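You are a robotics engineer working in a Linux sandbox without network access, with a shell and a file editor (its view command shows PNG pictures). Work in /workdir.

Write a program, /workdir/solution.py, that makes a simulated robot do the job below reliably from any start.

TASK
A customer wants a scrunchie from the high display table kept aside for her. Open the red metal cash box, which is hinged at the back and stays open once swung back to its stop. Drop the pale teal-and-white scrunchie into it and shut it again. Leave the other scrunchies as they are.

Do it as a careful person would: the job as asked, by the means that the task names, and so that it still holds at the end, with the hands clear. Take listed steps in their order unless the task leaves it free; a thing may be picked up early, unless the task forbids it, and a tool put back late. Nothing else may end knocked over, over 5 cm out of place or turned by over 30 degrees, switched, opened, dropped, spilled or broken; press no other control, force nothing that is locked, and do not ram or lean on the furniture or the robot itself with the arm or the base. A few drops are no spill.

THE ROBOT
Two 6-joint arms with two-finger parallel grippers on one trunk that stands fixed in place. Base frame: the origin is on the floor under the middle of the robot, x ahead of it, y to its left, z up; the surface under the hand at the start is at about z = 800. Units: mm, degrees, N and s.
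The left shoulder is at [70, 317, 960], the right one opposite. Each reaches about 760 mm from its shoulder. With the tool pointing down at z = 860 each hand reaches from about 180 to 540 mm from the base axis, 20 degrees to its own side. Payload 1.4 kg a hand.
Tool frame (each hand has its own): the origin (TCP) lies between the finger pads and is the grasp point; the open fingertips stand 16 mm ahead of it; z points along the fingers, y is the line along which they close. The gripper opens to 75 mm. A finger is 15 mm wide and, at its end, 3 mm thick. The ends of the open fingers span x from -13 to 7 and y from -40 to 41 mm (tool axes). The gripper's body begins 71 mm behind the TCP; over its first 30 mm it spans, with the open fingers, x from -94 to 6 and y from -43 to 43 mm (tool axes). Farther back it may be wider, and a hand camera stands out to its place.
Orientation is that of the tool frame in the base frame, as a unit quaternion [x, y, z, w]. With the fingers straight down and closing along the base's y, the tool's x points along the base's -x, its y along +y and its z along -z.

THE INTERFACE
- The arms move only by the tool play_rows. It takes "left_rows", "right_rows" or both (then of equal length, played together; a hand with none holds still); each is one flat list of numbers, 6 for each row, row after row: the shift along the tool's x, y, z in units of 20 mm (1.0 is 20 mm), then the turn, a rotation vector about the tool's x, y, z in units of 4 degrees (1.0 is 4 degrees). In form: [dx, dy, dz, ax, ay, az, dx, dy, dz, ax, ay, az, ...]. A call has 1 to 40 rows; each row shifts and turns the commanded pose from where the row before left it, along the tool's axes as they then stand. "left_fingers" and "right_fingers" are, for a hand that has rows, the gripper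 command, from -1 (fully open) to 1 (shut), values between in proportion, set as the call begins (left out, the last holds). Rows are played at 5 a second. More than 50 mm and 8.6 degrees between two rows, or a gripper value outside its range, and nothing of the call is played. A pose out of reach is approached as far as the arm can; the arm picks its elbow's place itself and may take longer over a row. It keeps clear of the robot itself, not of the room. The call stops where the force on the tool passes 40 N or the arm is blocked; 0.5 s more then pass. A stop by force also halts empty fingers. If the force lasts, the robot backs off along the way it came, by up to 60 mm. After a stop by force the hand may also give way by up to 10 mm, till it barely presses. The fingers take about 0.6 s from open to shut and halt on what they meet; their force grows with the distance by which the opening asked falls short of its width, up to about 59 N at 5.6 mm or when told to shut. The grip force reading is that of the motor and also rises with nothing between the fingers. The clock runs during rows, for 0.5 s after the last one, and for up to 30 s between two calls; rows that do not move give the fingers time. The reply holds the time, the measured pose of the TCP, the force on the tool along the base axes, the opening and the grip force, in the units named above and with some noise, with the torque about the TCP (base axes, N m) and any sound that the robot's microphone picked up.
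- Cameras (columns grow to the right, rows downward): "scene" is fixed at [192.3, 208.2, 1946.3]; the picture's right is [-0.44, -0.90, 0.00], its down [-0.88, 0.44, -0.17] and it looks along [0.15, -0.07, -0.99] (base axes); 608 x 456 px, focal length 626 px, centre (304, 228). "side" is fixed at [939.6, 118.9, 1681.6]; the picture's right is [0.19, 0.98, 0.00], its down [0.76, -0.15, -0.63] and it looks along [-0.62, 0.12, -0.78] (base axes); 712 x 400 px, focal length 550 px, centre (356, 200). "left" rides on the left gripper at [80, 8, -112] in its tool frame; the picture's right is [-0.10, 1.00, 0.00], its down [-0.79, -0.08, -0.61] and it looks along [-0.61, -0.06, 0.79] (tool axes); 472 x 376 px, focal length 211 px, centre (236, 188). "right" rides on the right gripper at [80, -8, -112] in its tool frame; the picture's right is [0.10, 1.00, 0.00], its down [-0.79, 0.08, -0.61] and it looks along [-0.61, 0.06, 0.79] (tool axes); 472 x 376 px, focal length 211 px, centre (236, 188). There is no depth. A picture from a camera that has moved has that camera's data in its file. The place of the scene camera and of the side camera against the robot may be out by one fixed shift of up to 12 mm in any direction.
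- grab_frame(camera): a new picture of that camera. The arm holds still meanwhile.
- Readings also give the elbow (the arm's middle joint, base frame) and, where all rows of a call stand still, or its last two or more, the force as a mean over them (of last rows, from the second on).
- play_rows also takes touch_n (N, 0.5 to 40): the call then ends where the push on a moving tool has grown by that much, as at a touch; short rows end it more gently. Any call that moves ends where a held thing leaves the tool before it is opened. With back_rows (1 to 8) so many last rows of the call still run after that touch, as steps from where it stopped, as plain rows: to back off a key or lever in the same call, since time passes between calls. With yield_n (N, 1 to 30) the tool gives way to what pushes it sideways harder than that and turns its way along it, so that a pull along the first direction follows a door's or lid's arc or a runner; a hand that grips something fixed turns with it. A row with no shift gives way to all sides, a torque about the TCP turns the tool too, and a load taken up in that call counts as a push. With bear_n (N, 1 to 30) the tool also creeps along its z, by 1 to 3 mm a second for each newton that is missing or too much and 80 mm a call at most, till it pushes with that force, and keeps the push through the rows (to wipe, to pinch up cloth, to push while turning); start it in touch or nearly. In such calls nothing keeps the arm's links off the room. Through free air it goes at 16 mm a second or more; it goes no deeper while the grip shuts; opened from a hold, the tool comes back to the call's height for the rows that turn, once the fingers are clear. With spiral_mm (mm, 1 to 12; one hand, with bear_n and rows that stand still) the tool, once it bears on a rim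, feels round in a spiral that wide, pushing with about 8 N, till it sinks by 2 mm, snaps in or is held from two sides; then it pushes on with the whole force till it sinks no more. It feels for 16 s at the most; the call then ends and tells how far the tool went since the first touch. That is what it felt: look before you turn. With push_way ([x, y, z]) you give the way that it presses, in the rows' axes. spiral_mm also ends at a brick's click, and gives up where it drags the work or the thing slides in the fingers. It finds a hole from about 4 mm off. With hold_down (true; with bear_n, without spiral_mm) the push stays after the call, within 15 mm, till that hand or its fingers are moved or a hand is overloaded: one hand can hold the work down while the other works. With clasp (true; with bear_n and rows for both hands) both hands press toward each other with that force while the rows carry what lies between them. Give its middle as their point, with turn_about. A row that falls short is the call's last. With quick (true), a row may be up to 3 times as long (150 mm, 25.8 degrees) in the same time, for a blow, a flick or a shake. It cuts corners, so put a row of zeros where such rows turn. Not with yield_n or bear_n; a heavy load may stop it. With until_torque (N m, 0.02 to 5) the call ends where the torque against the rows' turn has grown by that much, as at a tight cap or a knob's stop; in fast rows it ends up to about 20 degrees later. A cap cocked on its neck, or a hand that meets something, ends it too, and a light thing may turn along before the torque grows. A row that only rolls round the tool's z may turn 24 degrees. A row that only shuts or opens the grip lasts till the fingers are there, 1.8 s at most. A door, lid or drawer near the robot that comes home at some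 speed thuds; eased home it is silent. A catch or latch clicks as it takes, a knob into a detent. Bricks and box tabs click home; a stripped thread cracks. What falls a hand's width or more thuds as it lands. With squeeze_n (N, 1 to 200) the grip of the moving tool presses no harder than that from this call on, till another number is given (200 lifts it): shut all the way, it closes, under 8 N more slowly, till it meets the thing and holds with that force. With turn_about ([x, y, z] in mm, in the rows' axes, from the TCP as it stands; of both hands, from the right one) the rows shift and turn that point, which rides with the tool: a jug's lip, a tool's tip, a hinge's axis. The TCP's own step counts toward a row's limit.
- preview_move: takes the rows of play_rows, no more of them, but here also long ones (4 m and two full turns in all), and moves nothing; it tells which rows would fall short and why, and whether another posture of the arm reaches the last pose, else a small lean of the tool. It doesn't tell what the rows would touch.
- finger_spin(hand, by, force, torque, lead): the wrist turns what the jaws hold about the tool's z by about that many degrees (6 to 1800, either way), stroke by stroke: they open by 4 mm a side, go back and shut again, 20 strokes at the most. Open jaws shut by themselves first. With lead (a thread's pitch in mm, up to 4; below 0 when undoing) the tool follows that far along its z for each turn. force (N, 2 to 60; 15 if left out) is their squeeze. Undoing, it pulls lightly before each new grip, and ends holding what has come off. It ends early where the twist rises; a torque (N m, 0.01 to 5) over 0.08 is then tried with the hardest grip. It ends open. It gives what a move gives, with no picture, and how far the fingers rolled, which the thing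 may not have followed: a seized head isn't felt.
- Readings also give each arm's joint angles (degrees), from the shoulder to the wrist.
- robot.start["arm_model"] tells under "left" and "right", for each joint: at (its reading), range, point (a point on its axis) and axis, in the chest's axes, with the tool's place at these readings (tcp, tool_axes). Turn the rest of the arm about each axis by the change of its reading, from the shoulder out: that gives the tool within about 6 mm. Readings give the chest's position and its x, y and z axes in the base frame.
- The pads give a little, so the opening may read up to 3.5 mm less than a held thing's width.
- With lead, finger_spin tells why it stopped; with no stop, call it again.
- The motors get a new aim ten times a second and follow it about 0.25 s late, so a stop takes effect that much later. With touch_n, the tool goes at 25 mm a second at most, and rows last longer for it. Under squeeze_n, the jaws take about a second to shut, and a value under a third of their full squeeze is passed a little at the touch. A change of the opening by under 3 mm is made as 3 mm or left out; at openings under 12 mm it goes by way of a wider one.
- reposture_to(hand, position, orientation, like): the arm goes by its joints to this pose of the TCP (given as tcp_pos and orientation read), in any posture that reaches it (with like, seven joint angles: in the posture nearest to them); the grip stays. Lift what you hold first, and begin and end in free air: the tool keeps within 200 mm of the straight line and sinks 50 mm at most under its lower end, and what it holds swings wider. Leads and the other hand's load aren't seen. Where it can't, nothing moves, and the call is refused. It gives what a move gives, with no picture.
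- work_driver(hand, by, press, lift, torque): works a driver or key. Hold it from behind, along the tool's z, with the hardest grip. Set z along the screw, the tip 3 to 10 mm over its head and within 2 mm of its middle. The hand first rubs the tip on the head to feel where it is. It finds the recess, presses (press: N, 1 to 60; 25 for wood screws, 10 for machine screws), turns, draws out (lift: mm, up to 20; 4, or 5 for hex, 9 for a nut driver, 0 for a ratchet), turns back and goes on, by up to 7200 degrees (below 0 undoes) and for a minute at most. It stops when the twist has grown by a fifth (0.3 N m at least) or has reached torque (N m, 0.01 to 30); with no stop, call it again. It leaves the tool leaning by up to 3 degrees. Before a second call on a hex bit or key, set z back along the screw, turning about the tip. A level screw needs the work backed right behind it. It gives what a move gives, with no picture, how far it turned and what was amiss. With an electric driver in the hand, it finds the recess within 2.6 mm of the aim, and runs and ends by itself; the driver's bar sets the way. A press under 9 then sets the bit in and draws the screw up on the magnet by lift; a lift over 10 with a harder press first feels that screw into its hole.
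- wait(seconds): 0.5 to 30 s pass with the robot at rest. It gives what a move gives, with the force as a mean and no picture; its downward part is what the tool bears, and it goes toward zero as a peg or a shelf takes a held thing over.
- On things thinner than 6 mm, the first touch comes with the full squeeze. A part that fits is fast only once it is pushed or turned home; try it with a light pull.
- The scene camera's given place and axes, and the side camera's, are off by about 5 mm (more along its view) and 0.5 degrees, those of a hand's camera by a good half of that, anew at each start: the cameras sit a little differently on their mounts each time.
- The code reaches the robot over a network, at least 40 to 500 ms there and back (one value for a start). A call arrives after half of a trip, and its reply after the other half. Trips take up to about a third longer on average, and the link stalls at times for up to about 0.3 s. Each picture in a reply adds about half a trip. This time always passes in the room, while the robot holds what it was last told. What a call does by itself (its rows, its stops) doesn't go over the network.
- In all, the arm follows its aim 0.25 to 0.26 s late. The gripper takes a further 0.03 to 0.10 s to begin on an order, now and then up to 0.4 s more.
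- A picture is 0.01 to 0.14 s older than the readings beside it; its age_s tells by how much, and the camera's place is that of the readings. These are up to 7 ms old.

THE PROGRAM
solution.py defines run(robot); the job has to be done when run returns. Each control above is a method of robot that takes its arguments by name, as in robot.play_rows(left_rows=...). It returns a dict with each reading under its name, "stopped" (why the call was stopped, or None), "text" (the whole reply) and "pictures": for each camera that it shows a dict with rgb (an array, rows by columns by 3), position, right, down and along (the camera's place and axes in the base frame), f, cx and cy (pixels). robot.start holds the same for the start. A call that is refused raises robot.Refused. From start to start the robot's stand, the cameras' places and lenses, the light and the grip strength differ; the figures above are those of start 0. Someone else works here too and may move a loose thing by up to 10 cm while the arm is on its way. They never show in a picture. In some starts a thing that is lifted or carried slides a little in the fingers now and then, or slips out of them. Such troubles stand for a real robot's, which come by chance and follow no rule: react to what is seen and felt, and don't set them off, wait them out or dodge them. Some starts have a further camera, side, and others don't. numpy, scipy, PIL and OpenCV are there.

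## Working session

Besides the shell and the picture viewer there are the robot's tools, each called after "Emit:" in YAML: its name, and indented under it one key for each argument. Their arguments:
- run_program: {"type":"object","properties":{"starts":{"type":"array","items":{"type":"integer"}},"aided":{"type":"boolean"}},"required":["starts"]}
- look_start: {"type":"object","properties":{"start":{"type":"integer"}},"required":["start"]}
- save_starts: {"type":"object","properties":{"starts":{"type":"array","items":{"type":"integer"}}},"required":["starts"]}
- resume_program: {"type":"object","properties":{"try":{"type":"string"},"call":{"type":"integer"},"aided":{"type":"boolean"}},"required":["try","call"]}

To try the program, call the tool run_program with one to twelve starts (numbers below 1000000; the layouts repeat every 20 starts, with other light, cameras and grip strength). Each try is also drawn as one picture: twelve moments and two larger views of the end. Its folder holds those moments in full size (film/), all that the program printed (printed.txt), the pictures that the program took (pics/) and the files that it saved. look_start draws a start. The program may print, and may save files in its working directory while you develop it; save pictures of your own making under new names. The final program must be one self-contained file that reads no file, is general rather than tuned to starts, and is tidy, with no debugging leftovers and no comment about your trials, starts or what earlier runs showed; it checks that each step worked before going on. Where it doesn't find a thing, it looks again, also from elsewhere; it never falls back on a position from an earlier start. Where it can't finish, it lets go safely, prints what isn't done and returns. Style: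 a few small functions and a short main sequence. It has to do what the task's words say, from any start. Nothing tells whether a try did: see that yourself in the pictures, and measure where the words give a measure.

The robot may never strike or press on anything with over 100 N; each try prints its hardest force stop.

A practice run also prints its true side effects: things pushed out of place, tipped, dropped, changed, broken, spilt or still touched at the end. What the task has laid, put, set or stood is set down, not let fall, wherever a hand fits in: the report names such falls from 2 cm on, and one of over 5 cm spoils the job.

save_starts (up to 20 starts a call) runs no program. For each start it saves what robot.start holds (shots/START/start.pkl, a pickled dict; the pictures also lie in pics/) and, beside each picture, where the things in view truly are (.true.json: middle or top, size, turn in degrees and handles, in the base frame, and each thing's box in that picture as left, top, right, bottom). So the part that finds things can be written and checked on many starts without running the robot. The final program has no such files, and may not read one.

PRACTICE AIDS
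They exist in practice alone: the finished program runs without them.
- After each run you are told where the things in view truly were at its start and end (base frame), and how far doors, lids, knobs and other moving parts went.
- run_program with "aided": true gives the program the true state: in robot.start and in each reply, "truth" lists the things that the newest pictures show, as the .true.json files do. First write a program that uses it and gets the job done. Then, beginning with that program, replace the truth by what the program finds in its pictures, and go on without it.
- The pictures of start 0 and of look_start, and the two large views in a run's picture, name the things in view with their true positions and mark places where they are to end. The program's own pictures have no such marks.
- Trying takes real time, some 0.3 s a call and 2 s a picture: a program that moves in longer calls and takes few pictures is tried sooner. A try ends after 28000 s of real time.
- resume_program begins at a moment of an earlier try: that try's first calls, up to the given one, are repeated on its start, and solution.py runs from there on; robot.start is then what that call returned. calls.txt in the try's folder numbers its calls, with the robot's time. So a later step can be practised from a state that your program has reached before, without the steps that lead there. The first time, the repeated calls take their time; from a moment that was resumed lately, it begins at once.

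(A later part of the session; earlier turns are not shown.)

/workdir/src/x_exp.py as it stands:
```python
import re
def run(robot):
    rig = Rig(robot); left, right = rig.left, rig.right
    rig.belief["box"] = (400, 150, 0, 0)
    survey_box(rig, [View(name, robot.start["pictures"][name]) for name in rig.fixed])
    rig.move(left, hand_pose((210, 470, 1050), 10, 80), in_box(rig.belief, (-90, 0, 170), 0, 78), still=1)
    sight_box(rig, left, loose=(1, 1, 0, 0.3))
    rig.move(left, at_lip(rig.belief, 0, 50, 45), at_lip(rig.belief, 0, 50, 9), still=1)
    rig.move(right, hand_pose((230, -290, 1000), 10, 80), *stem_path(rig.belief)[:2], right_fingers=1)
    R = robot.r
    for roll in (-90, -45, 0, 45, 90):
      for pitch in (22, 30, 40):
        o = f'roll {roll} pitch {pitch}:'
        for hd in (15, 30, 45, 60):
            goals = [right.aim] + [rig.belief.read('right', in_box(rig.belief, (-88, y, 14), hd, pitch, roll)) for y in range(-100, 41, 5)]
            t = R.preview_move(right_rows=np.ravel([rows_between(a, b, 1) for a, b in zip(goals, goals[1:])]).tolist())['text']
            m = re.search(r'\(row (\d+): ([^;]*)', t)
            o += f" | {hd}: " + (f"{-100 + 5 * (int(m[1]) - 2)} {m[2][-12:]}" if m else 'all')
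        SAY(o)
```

```bash
cd /workdir; cat mk.sh mkx.sh; wc -l src/*; cat src/a_see.py
```

```text
cd /workdir/src; cat a_see.py b_move.py c_job.py z_dev.py > ../solution.py; python3 -c "import ast;ast.parse(open('../solution.py').read())"
cd /workdir/src; cat a_see.py b_move.py c_job.py x_exp.py z_dev.py > ../solution.py; python3 -c "import ast;ast.parse(open('../solution.py').read())"
  308 src/a_see.py
   96 src/b_move.py
  207 src/c_job.py
  204 src/c_job_v1.py
   19 src/x_exp.py
   46 src/z_dev.py
  880 total
"""Open the red cash box, put the teal scrunchie into it and shut it again.

Lengths are in mm, angles in degrees and poses are 4 x 4 matrices. The box's own frame has its
origin under its middle, x toward the hinge, y to the left and z up.
"""
import copy

import cv2
import numpy as np
from numpy.linalg import inv, norm
from scipy.spatial import ConvexHull
from scipy.spatial.transform import Rotation


# ---------------------------------------------------------------- geometry

def pose(shift=(0, 0, 0), turn=(0, 0, 0)):
    matrix = np.eye(4)
    matrix[:3, :3] = cv2.Rodrigues(np.radians(np.array(turn, float)))[0]
    matrix[:3, 3] = shift
    return matrix


def apply(matrix, points):
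    return np.asarray(points, float) @ matrix[:3, :3].T + matrix[:3, 3]


def turn_of(matrix):
    return Rotation.from_matrix(matrix[:3, :3]).as_rotvec(degrees=True)


def hand_pose(place, heading, pitch, roll=0, point=(0, 0, 0)):
    """The pose that puts a point of the tool at a place, pointing `pitch` below the horizon."""
    return (pose(place, (0, 0, heading)) @ pose(turn=(0, 90 + pitch, 0))
            @ pose(turn=(0, 0, roll)) @ pose(-np.array(point)))


class Solid:
    """A convex shape, given by its corners."""

    def __init__(self, corners):
        hull = ConvexHull(corners)
        self.planes = hull.equations
        pairs = [(f, g, np.delete(hull.simplices[f], k)) for f, others in enumerate(hull.neighbors)
                 for k, g in enumerate(others) if f < g]
        self.faces = np.array([(f, g) for f, g, _ in pairs])
        self.ends = hull.points[[ends for _, _, ends in pairs]]

    def hit(self, eye, rays):
        """Which of the rays from the eye meet the shape."""
        slope = rays @ self.planes[:, :3].T + 1e-12
        reach = -(self.planes @ np.append(eye, 1)) / slope
        return np.where(slope < 0, reach, 0).max(-1) < np.where(slope > 0, reach, np.inf).min(-1)

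    def outline(self, eye, step):
        """Points on the outline as seen from the eye, each with the way out of the shape."""
        facing = (self.planes @ np.append(eye, 1) > 0)[self.faces]
        points, outs = [], []
        for edge in np.flatnonzero(facing[:, 0] != facing[:, 1]):
            a, b = self.ends[edge]
            count = int(norm(b - a) / step + 0.7)
            out = np.cross(a - eye, b - a)
            out *= np.sign(out @ self.planes[self.faces[edge], :3].sum(0)) / norm(out)
            points += [a + (b - a) * (k + 0.5) / count for k in range(count)]
            outs += [out] * count
        return np.reshape(points, (-1, 3)), np.reshape(outs, (-1, 3))


def shell(*levels):
    """A shape from level rectangles with cut corners: (height, half depth, half width, cut)."""
    return Solid([(sx * (depth - cx), sy * (width - cy), z) for z, depth, width, cut in levels
                  for sx in (-1, 1) for sy in (-1, 1) for cx, cy in ((cut, 0), (0, cut))])


def fingers(opening):
    """Tip and root of both fingers, in the tool frame."""
    waist = [(-26.5, 0, -14.5), (8, 0, -14.5), (8, 6.3, -14.5)]
    tip = [(-1.7, 0, 15.6), (-9.7, 0, 9.3), (-20.9, 0, -5.8), (8, 0, 15), (8, 0.9, 14.5), (8, 3.7, 0)]
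    root = [(-41.2, 0, -37.5), (-51, 0, -53.2), (8, 0, -53.2), (8, 22.5, -53.2)]
    return [Solid((np.array(waist + piece) + (0, opening / 2, 0)) * (1, side, 1))
            for side in (1, -1) for piece in (tip, root)]


BODY = shell((0, 75.7, 115.8, 1.3), (53, 83.2, 125, 5.4))
LID = shell((53, 83.2, 125, 5.4), (76, 81.8, 122.9, 6), (81.4, 73.4, 110.4, 4))
LIP = Solid([(x, y, z) for x in (-89, -82) for y in (-35, 35) for z in (57, 65)])
HINGE = np.array([84.5, 0, 54])
LID_STOP = 105
SCRUNCHIE = Solid([(r * np.cos(a), r * np.sin(a), z) for a in np.arange(20) * np.pi / 10
                   for r, z in ((32, -13), (41, -5), (41, 5), (32, 13))])
PALM = Solid([(x, y, z) for x in (-94, 16) for y in (-62, 62) for z in (-100, -53)])
TABLE = 800


# ---------------------------------------------------------------- what is known

class Belief:
    """Best values and joint spread of where the things are and how far the robot's data are off."""

    SPREAD = {"box": (300, 300, 4, 40), "lid": (1,), "scrunchie": (300, 300, 100),
              "scene": (8, 8, 10, 0.5, 0.5, 0.5), "side": (8, 8, 10, 0.5, 0.5, 0.5),
              **{hand + part: spread for hand in ("left", "right") for part, spread in (
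                  ("", (3, 3, 3, 0.3, 0.3, 0.3)), (" arm", (4, 4, 4, 1.2, 1.2, 1.2)),
                  (" wrist", (3, 3, 3, 2.5, 2.5, 2.5)))}}

    def __init__(self):
        ends = np.cumsum([len(spread) for spread in self.SPREAD.values()])
        self.index = {name: np.arange(end - len(spread), end)
                      for (name, spread), end in zip(self.SPREAD.items(), ends)}
        self.values = np.zeros(ends[-1])
        self.cov = np.diag(np.concatenate(list(self.SPREAD.values())) ** 2.0)

    def __getitem__(self, name):
        return self.values[self.index[name]]

    def __setitem__(self, name, value):
        self.values[self.index[name]] = value

    def copy(self):
        twin = copy.copy(self)
        twin.values, twin.cov = self.values.copy(), self.cov.copy()
        return twin

    def loosen(self, name, spread):
        self.cov[self.index[name], self.index[name]] += np.square(spread)

    def reset(self, name, value, spread):
        self[name] = value
        self.cov[self.index[name], :] = self.cov[:, self.index[name]] = 0
        self.loosen(name, spread)

    def fitted(self, prior, misfit, names, scale):
        """Robust Gauss-Newton steps from here that weigh `misfit` (pixels) against the prior."""
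        result, firmness = self.copy(), inv(prior.cov)
        for _ in range(3):
            error = misfit(result)
            slopes = np.zeros((len(error), len(self.values)))
            for i in np.concatenate([self.index[name] for name in names]):
                result.values[i] += 0.01
                slopes[:, i] = (misfit(result) - error) / 0.01
                result.values[i] -= 0.01
            weights = min(1, 40 / len(error)) / (scale ** 2 + error ** 2)
            result.cov = inv(firmness + slopes.T * weights @ slopes)
            result.values -= result.cov @ (slopes.T @ (weights * error)
                                           + firmness @ (result.values - prior.values))
        return result

    def box(self):
        x, y, z, heading = self["box"]
        return pose((x, y, TABLE + z), (0, 0, heading))

    def lid(self, angle=None):
        angle = self["lid"][0] if angle is None else angle
        return self.box() @ pose(HINGE, (0, angle, 0)) @ pose(-HINGE)

    def scrunchie(self):
        return pose(self["scrunchie"])

    def errors(self, hand):
        """The two poses between which a read tool pose is put to give the true one."""
        arm, wrist, middle = self[hand + " arm"], self[hand + " wrist"], np.array([380, 200, 900])
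        return pose(middle + arm[:3], arm[3:]) @ pose(-middle), pose(wrist[:3], wrist[3:])

    def true(self, hand, read):
        arm, wrist = self.errors(hand)
        return arm @ read @ wrist

    def read(self, hand, true):
        arm, wrist = self.errors(hand)
        return inv(arm) @ true @ inv(wrist)


# ---------------------------------------------------------------- seeing

def redness(rgb):
    r, g, b = np.moveaxis(np.log(rgb + 12), -1, 0)
    return np.clip((r - g - abs(g - b) - 0.1) / 0.5, 0, 1)


def tealness(rgb):
    r, g, b = np.moveaxis(np.log(rgb + 25), -1, 0)
    return (np.clip((g - r + 0.1) / 0.12, 0, 1) * np.clip((g - b + 0.08) / 0.06, 0, 1)
            * np.clip((rgb[..., 1] - 45) / 35, 0, 1))


def darkness(rgb):
    return np.clip(5 - np.log(rgb.max(-1) + 25), 0, 1)


def camera_pose(picture):
    matrix = pose(picture["position"])
    axes = np.transpose([picture[axis] for axis in ("right", "down", "along")])
    matrix[:3, :3] = Rotation.from_matrix(axes).as_matrix()
    return matrix


class View:
    """A picture, and how things would show in it for a given belief."""

    def __init__(self, name, picture, arm=None):
        self.name, self.rgb = name, picture["rgb"].astype(np.float32)
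        self.focal, self.centre = picture["f"], np.array([picture["cx"], picture["cy"]]) - 0.5
        self.read, self.arm = camera_pose(picture), arm
        self.unknowns, self.gripper = [name], []
        if arm:
            self.unknowns += [name + " arm", name + " wrist"]
            self.gripper = [(solid, self.tool) for solid in fingers(arm.width) + [PALM]]

    def tool(self, belief):
        return belief.true(self.name, self.read @ inv(self.arm.mount))

    def camera(self, belief):
        given = self.tool(belief) @ self.arm.mount if self.arm else self.read
        return given @ pose(belief[self.name][:3], belief[self.name][3:])

    def pixels(self, belief, frame, points):
        seen = apply(inv(self.camera(belief)) @ frame(belief), points)
        return self.centre + self.focal * seen[:, :2] / np.maximum(seen[:, 2:], 1)

    def covered(self, belief, parts, pixels):
        rays = np.insert((pixels - self.centre) / self.focal, 2, 1, axis=-1)
        hit = np.zeros(pixels.shape[:-1], bool)
        for solid, frame in parts:
            eye = inv(frame(belief)) @ self.camera(belief)
            hit |= solid.hit(eye[:3, 3], rays @ eye[:3, :3].T)
        return hit

    def outline(self, belief, parts, blockers):
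        """For each part, the points of the common outline that are in plain view, with normals."""
        found = []
        for part in parts:
            solid, frame = part
            eye = (inv(frame(belief)) @ self.camera(belief))[:3, 3]
            points, outs = solid.outline(eye, max(2, 3 * norm(eye) / self.focal))
            at = self.pixels(belief, frame, points)
            normals = self.pixels(belief, frame, points + outs * 0.1) - at
            normals /= norm(normals, axis=1)[:, None] + 1e-9
            keep = np.all((at > 5) & (at < np.array(self.rgb.shape[1::-1]) - 6), axis=1)
            others = [other for other in parts if other is not part] + blockers
            for margin, hiders in ((3, others), (0.3, others), (-3, blockers)):
                keep &= ~self.covered(belief, hiders, at + margin * normals)
            found.append((frame, points[keep], normals[keep]))
        return found

    def edges(self, colour, at, normals, reach):
        """Where the colour ends along each normal, in pixels from `at`; NaN where it does not."""
        steps = np.arange(-reach - 3, reach + 3.1, 0.5)
        grid = (at[:, None] + steps[:, None] * normals[:, None]).astype(np.float32)
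        line = cv2.remap(self.rgb, grid, None, cv2.INTER_LINEAR, borderMode=cv2.BORDER_REPLICATE)
        shade = colour(line)
        drop = (shade[:, :-12] + shade[:, 2:-10] - shade[:, 10:-2] - shade[:, 12:]) / 2
        best = drop.argmax(1)
        window = line[np.arange(len(at))[:, None], best[:, None] + np.arange(13)]
        inside, outside = window[:, :3].mean(1)[:, None], window[:, 10:].mean(1)[:, None]
        share = (((window[:, 2:11] - outside) * (inside - outside)).sum(2)
                 / (((inside - outside) ** 2).sum(2) + 1e-6))
        offset = steps[best + 2] - 0.25 + np.clip(share, 0, 1).sum(1) / 2
        return np.where(drop.max(1) > 0.3, offset, np.nan)

    def search(self, belief, parts, colour, reach):
        """Slides the parts' shadow over the picture; gives the best score (0 to 1) and shift."""
        cell = 4
        shade = cv2.resize(colour(self.rgb), None, fx=1 / cell, fy=1 / cell,
                           interpolation=cv2.INTER_AREA) * 2 - 1
        grid = np.moveaxis(np.indices(shade.shape)[::-1], 0, -1) * cell + (cell - 1) / 2
        shade[self.covered(belief, self.gripper, grid)] = 0
        shadow = self.covered(belief, parts, grid).astype(np.float32)
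        border = cv2.dilate(shadow, np.ones((5, 5))) - shadow
        if not shadow.any() or not border.any():
            return 0, np.zeros(2)
        pad = int(reach / cell)
        scores = cv2.matchTemplate(np.pad(shade, pad),
                                   shadow / shadow.sum() - border / border.sum(), cv2.TM_CCORR)
        _, score, _, where = cv2.minMaxLoc(scores)
        return score / 2, (np.array(where) - pad) * cell

    def fit(self, prior, parts, colour, names, shift=(0, 0), reaches=(12, 7, 4, 3), grain=0.6):
        """Lays the parts' outline on the colour's edges; gives the belief and the share that fits."""
        blockers = [part for part in self.gripper if part not in parts]
        belief, share = prior, 0
        for reach in reaches:
            outline = self.outline(belief, parts, blockers)
            normals = np.concatenate([n for _, _, n in outline])

            def place(guess):
                return np.concatenate([self.pixels(guess, frame, p) for frame, p, _ in outline])

            if len(normals) < 12:
                return prior, 0
            at = place(belief) + shift
            offsets = self.edges(colour, at, normals, reach)
            good = np.isfinite(offsets)
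            if good.sum() < 10:
                return prior, 0

            def misfit(guess):
                return (((place(guess) - at) * normals).sum(1) - offsets)[good]

            if np.any(shift):
                belief = belief.fitted(prior, lambda guess: (place(guess) - at).ravel(),
                                       names + self.unknowns, 5)
            belief = belief.fitted(prior, misfit, names + self.unknowns, max(grain, reach / 5))
            share, shift = np.sum(abs(misfit(belief)) < 2.5 * grain) / len(good), (0, 0)
        return belief, share


BOX_PARTS = [(BODY, Belief.box), (LID, Belief.lid), (LIP, Belief.lid)]
SCRUNCHIE_PARTS = [(SCRUNCHIE, Belief.scrunchie)]
```

```bash
cd /workdir; cat src/b_move.py src/c_job.py src/z_dev.py
```

```text
# ---------------------------------------------------------------- moving

class Unfinished(Exception):
    """A step that could not be done."""


class Arm:
    def __init__(self, side, start):
        self.side = side
        self.note(start)
        self.aim = self.read
        self.mount = inv(self.read) @ camera_pose(start["pictures"][side])

    def note(self, reply):
        self.read = pose(reply[self.side + "_tcp_pos"])
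        self.read[:3, :3] = Rotation.from_quat(reply[self.side + "_orientation"]).as_matrix()
        self.width = reply[self.side + "_width"]


def rows_between(start, goal, count):
    """Rows for a straight line with an even turn."""
    step, turn = (goal - start)[:3, 3] / count, turn_of(inv(start) @ goal) / count
    return [np.append(step @ (start @ pose(turn=turn * k))[:3, :3] / 20, turn / 4)
            for k in range(count)]


def shifted(matrix, shift):
    return pose(shift) @ matrix


class Rig:
    """The robot together with the belief about it and its surroundings."""

    def __init__(self, robot):
        self.robot, self.belief = robot, Belief()
        self.left, self.right = Arm("left", robot.start), Arm("right", robot.start)
        self.fixed = [name for name in ("scene", "side") if name in robot.start["pictures"]]

    def where(self, arm):
        return self.belief.true(arm.side, arm.read)

    def view(self, camera):
        """A new picture; a hand's camera is first checked against the fingers that it sees."""
        arm = {"left": self.left, "right": self.right}.get(camera)
        view = View(camera, self.robot.grab_frame(camera=camera)["pictures"][camera], arm)
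        if arm and arm.width > 40:
            belief, share = view.fit(self.belief, view.gripper[:4], darkness, [], reaches=(10, 6, 3, 3))
            if share > 0.45:
                self.belief = belief
        if arm:
            self.belief.loosen(camera + " wrist", (0.8, 0.8, 0.8, 0.3, 0.3, 0.3))
        return view

    def play(self, paths, step=30, turn=6, still=0, **options):
        """Takes each arm through its list of poses (as read); tells whether all rows were played."""
        rows = {arm: [] for arm in paths}
        for goals in zip(*paths.values()):
            count = 1 + int(max(max(norm((goal - arm.aim)[:3, 3]) / step,
                                    norm(turn_of(inv(arm.aim) @ goal)) / turn)
                                for arm, goal in zip(paths, goals)))
            for arm, goal in zip(paths, goals):
                rows[arm] += rows_between(arm.aim, goal, count)
                arm.aim = goal
        flat = {arm.side + "_rows": np.ravel(rows[arm]).tolist() + [0.0] * 6 * still for arm in paths}
        for first in range(0, len(next(iter(flat.values()))), 240):
            self.reply = self.robot.play_rows(
                **{name: numbers[first:first + 240] for name, numbers in flat.items()}, **options)
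            for arm in (self.left, self.right):
                arm.note(self.reply)
            if self.reply["stopped"] or "out of reach" in self.reply["text"]:
                for arm in paths:
                    arm.aim = arm.read
                return False
        return True

    def move(self, arm, *goals, **options):
        return self.play({arm: [self.belief.read(arm.side, goal) for goal in goals]}, **options)

    def grip(self, arm, opening, **options):
        options[arm.side + "_fingers"] = 1 - opening / 37.5
        self.play({arm: [arm.aim]}, still=5, **options)

    def relax(self, *arms):
        self.play({arm: [arm.read] for arm in arms}, step=8)

    def steepest(self, arm, path, pitches):
        """The first of the pitches at which the arm reaches all the poses of `path(pitch)`."""
        for pitch in pitches:
            goals = [arm.aim] + [self.belief.read(arm.side, goal) for goal in path(pitch)]
            rows = [rows_between(a, b, 1) for a, b in zip(goals, goals[1:])]
            reply = self.robot.preview_move(**{arm.side + "_rows": np.ravel(rows).tolist()})
            if "fall short" not in reply["text"]:
                break
        return pitch


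# ---------------------------------------------------------------- finding things

def match_box(belief, view, guesses, reach):
    """Fits the box to a view, starting from the guess whose shadow suits it best."""
    score, shift, guess = max(((*view.search(guess, BOX_PARTS, redness, reach), guess)
                               for guess in guesses), key=lambda found: found[0])
    fitted, share = view.fit(guess, BOX_PARTS, redness, ["box", "lid"], shift)
    NOTE("box", view, fitted, BOX_PARTS, redness, score, shift, share)
    return fitted if score > 0.3 and share > 0.35 else None


def box_guesses(belief, turns=(0,), lids=(None,), loose=(60, 60, 0, 10)):
    for turn in turns:
        for lid in lids:
            guess = belief.copy()
            guess["box"] += (0, 0, 0, turn)
            guess.loosen("box", loose)
            if lid is not None:
                guess.reset("lid", lid, 1)
            yield guess


def survey_box(rig, views):
    """Searches the fixed cameras' views for the box, open or shut; tells whether it was found."""
    found = None
    for view in views:
        if found:
            found = match_box(found, view, [found], 40) or found
        else:
            guesses = box_guesses(rig.belief, range(-40, 41, 10), (0, LID_STOP))
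            found = match_box(rig.belief, view, guesses, 300)
    rig.belief = found or rig.belief
    return bool(found)


def sight_box(rig, arm, loose=(15, 15, 0, 3), lid=None):
    """Checks the box's place with a hand's camera; tells whether it was near where it was believed."""
    view = rig.view(arm.side)
    found = match_box(rig.belief, view, box_guesses(rig.belief, lids=(lid,), loose=loose), 40)
    rig.belief = found or rig.belief
    return bool(found)


def match_scrunchie(belief, view, reach):
    score, shift = view.search(belief, SCRUNCHIE_PARTS, tealness, reach)
    size = view.focal / norm(belief["scrunchie"] - view.camera(belief)[:3, 3])
    fitted, share = view.fit(belief, SCRUNCHIE_PARTS, tealness, ["scrunchie"], shift,
                             [3 + 6 * size, 3 + 4 * size, 2 + 4 * size], max(1, 2 * size))
    NOTE("scrunchie", view, fitted, SCRUNCHIE_PARTS, tealness, score, shift, share)
    return fitted if score > 0.2 and share > 0.35 else None


# ---------------------------------------------------------------- the lid

PIVOT = (-2, 0, 16)
TIP = (3, 0, 16)


def in_box(belief, place, heading, pitch, roll=0, point=TIP):
    return belief.box() @ hand_pose(place, heading, pitch, roll, point)


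def at_lip(belief, angle, pitch, out=0, height=55):
    """The hand's pose with the fingertips beside the lid's lip, or `out` mm short of it."""
    return belief.lid(angle) @ hand_pose((-85 - out, 0, height), 0, pitch - angle, point=PIVOT)


def pinch_lip(rig, angle, pitch, height):
    """Takes the lip by its ends. It fits the open fingers narrowly, so each run-up is corrected."""
    left, lead = rig.left, np.zeros(3)

    def goal(out):
        return at_lip(rig.belief, angle, pitch, out, height)

    rig.move(left, goal(45), still=1, left_fingers=-1)
    if not sight_box(rig, left, lid=angle):
        return False
    for _ in range(8):
        rig.move(left, shifted(goal(28), lead), shifted(goal(9), lead), step=7, still=2)
        if not sight_box(rig, left, lid=angle):
            return False
        error = (goal(9) - rig.where(left))[:3, 3]
        out, side, up = abs(error @ rig.belief.lid(angle)[:3, :3])
        SAY('servo', error @ rig.belief.lid(angle)[:3, :3], lead)
        if side < 1 and up < 2 and out < 4:
            break
        lead += 0.6 * error
    rig.move(left, shifted(goal(-3), lead + error * (side > 1)), step=4, still=1)
    rig.grip(left, 0, squeeze_n=200)
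    SAY('pinch', left.width, apply(inv(rig.belief.lid(angle)) @ rig.where(left), PIVOT))
    return holds_lip(rig)


def holds_lip(rig):
    return 65 < rig.left.width < 72.5


def free_catch(rig):
    """Lifts the lip against the right hand, which stems the box's foot: the catch outweighs the box."""
    left, right, box = rig.left, rig.right, rig.belief.box()
    rig.move(right, hand_pose((230, -290, 1000), 10, 80), *stem_path(rig.belief)[:2], right_fingers=1)
    sight_box(rig, right, loose=(0, 0, 0, 0))
    rig.move(right, *stem_path(rig.belief)[2:], step=15)
    rig.move(right, in_box(rig.belief, (-80, -38, 10), 42, 23), step=4, still=2)
    SHOW(rig, 'stem'); rig.view('side'); rig.view('left')
    free = False
    for k in range(14):
        height = left.read[2, 3]
        rig.play({left: [shifted(left.aim, box[:3, :3] @ (-3.5, 0, 5))],
                  right: [shifted(right.aim, box[:3, :3] @ (3.5, -3, -3))]}, step=3, still=2)
        free = left.read[2, 3] - height > 8
        SHOW(rig, f'pull {k} {left.read[2, 3] - height:.1f}')
        if free or not holds_lip(rig):
            break
    rig.play({left: [shifted(left.read, (0, 0, 10))], right: [right.read]}, step=8)
    rig.move(right, *stem_path(rig.belief)[::-1])
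    return free and holds_lip(rig)


def stem_path(belief):
    return [in_box(belief, (x, y, z), heading, pitch) for x, y, z, heading, pitch in (
        (-235, -220, 175, 25, 58), (-150, -125, 115, 24, 45), (-108, -100, 70, 28, 33),
        (-98, -75, 30, 38, 25), (-94, -42, 18, 42, 23))]


def follow_lid(rig):
    """Updates the box and the lid's angle from the hand that holds the lip and from its camera."""
    belief = rig.belief
    lip = apply(rig.where(rig.left), PIVOT)
    angle = np.degrees(np.arcsin(np.clip((lip[2] - apply(belief.box(), HINGE)[2]) / 169.5, -1, 1)))
    belief["box"] += np.append((lip - apply(belief.lid(angle), (-85, 0, 55)))[:2], (0, 0))
    belief.reset("lid", angle, 2)
    return sight_box(rig, rig.left, loose=(8, 8, 0, 4))


def slide_box(rig, spot):
    """Slides the box by its lip to a spot on the table."""
    for _ in range(4):
        follow_lid(rig)
        off = inv(rig.belief.box()) @ spot
        rear = apply(off, HINGE) - HINGE
        SHOW(rig, f'slide {off[:2, 3]} {rear[:2]}')
        if abs(off[0, 3]) < 10 and abs(off[1, 3]) < 5 and abs(rear[1]) < 4:
            break
        goal = spot @ inv(rig.belief.box()) @ rig.belief.true('left', rig.left.aim)
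        rig.move(rig.left, goal, step=5, turn=2, still=1)
    rig.relax(rig.left)


def swing(rig, start, end, top_pitch, low_pitch, height):
    angles = np.linspace(start, end, 2 + int(abs(end - start) / 5))
    pitches = np.interp(angles, (10, 45, 80, LID_STOP), (low_pitch, 76, max(70, top_pitch), top_pitch))
    rig.move(rig.left, *[at_lip(rig.belief, a, p, 0, height) for a, p in zip(angles, pitches)],
             step=9, still=2, squeeze_n=30)
    SHOW(rig, f'swing {end}')


def stop_pitch(rig):
    return rig.steepest(rig.left, lambda pitch: [at_lip(rig.belief, LID_STOP + 3, pitch, out) for out in (45, 0)],
                        (70, 64, 59, 55, 50, 45))


def run(robot):
    rig = Rig(robot)
    left = rig.left
    rig.belief["box"] = (400, 150, 0, 0)
    first = [View(name, robot.start["pictures"][name]) for name in rig.fixed]
    survey_box(rig, first)
    rig.view('right')
    rig.move(left, hand_pose((210, 470, 1050), 10, 80), in_box(rig.belief, (-90, 0, 170), 0, 78), still=1)
    sight_box(rig, left, loose=(1, 1, 0, 0.3))
    for _ in range(3):
        if pinch_lip(rig, 0, 50, 55):
            break
    spot = rig.belief.box() @ pose((-5, 4, 0))
    SHOW(rig, 'pinched')
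    if not free_catch(rig):
        return
    slide_box(rig, spot)
    top = stop_pitch(rig)
    SAY('top', top)
    swing(rig, rig.belief["lid"][0] + 3, LID_STOP + 2, top, 50, 55)
    sight_box(rig, left, lid=LID_STOP)
    SAY('end', left.width, apply(inv(rig.belief.lid()) @ rig.where(left), PIVOT))
    rig.grip(left, 75)
    rig.move(left, at_lip(rig.belief, LID_STOP, top, 45), step=10)
    rig.move(left, in_box(rig.belief, (40, 150, 260), 5, 60), still=1)
    SHOW(rig, 'away')
    for _ in range(3):
        if pinch_lip(rig, LID_STOP, top, 59):
            break
    swing(rig, LID_STOP - 3, 50, top, 48, 59)
    sight_box(rig, left, lid=50)
    swing(rig, 50, 10, top, 48, 59)
    sight_box(rig, left, lid=10)
    SAY('end', left.width, apply(inv(rig.belief.lid()) @ rig.where(left), PIVOT))
    swing(rig, 10, 0, top, 48, 59)
    for k in range(6):
        rig.play({left: [shifted(left.aim, (0, 0, -6))]}, step=3, still=2)
        SHOW(rig, f'press {k}')
    rig.relax(left)
    rig.grip(left, 75)
    rig.move(left, at_lip(rig.belief, 0, 55, 30), step=10)
    sight_box(rig, left, lid=0)
    SHOW(rig, 'done')


# ---- development hooks
import pickle
np.set_printoptions(precision=1, suppress=True, linewidth=200)
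LOG = []; OUT = []; FITS = []; TRUTH = {}
def SAY(*a): OUT.append(' '.join(f'{x:.1f}' if isinstance(x, float) else str(x) for x in a))
def NOTE(what, view, fitted, parts, colour, score, shift, share):
    im = cv2.resize(view.rgb, None, fx=2, fy=2, interpolation=cv2.INTER_CUBIC).clip(0, 255); im = (255 * (im / 255.) ** .7).astype(np.uint8)
    for fr, p, n in view.outline(fitted, parts, view.gripper):
        if not len(p): continue
        at = view.pixels(fitted, fr, p); off = view.edges(colour, at, n, 3)
        for u, o in zip(at, off): cv2.circle(im, tuple(np.int32(((u + .5) * 2 - .5) * 8)), 10, (0, 255, 0) if abs(o) < 1.5 else (255, 255, 0) if np.isfinite(o) else (0, 128, 255), -1, cv2.LINE_AA, 3)
    k = len(FITS); FITS.append(k); cv2.imwrite(f'fit{k:03d}.jpg', im[..., ::-1])
    t = TRUTH.get('cash box'); e = ''
    if what == 'box':
        e = f"lid {fitted['lid'][0]:.1f}"
        if t: e += f"/{TRUTH.get('cash box lid', {}).get('now')} err {fitted['box'] - [*t['centre'][:2], 0, t['yaw'] + 90]}"
    else: e = str(fitted['scrunchie'])
    SAY(f'  fit{k} {what} {view.name} sc {score:.2f} {shift} share {share:.2f}', e)
def SHOW(rig, text):
    R = rig.belief.box()[:3, :3]; r = rig.reply; t = TRUTH.get('cash box'); o = ''
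    for a in (rig.left, rig.right):
        if a.side + '_mean force' in r or a is rig.left:
            o += f" {a.side[0]} {apply(inv(rig.belief.box()) @ rig.where(a), TIP)} F{np.array(r.get(a.side + '_mean force', r[a.side + '_ft_force'])) @ R} w{a.width}"
    if t: o += f" box {(np.array(t['centre']) - TRUTH['c0']) @ R} {t['yaw'] + 79} {t['tilt']} lid {TRUTH.get('cash box lid', {}).get('now')}"
    SAY(text, o)
class Spy:
    def __init__(s, robot): s.r = robot; s.start = robot.start; s.Refused = robot.Refused; s.keep(robot.start)
    def keep(s, r):
        LOG.append(r)
        for t in r.get('truth', []):
            TRUTH[t['name']] = t
            if t['name'] == 'cash box': TRUTH.setdefault('c0', np.array(t['centre']))
        if r is not s.start:
            for x in r['text'].split('\n'):
                if not x.startswith(('time', 'left_', 'right_', 'chest', 'left joints', 'right joints', 'every row')) and 'taken' not in r: SAY('  !', len(LOG) - 1, x[:200])
    def __getattr__(s, name):
        def call(**kw):
            r = getattr(s.r, name)(**kw); s.keep(r); return r
        return call
plain_run = run
def run(robot):
    try: plain_run(Spy(robot))
    finally:
        open('out.txt', 'w').write('\n'.join(OUT) + '\n'); pickle.dump(LOG, open('log.pkl', 'wb'))
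```

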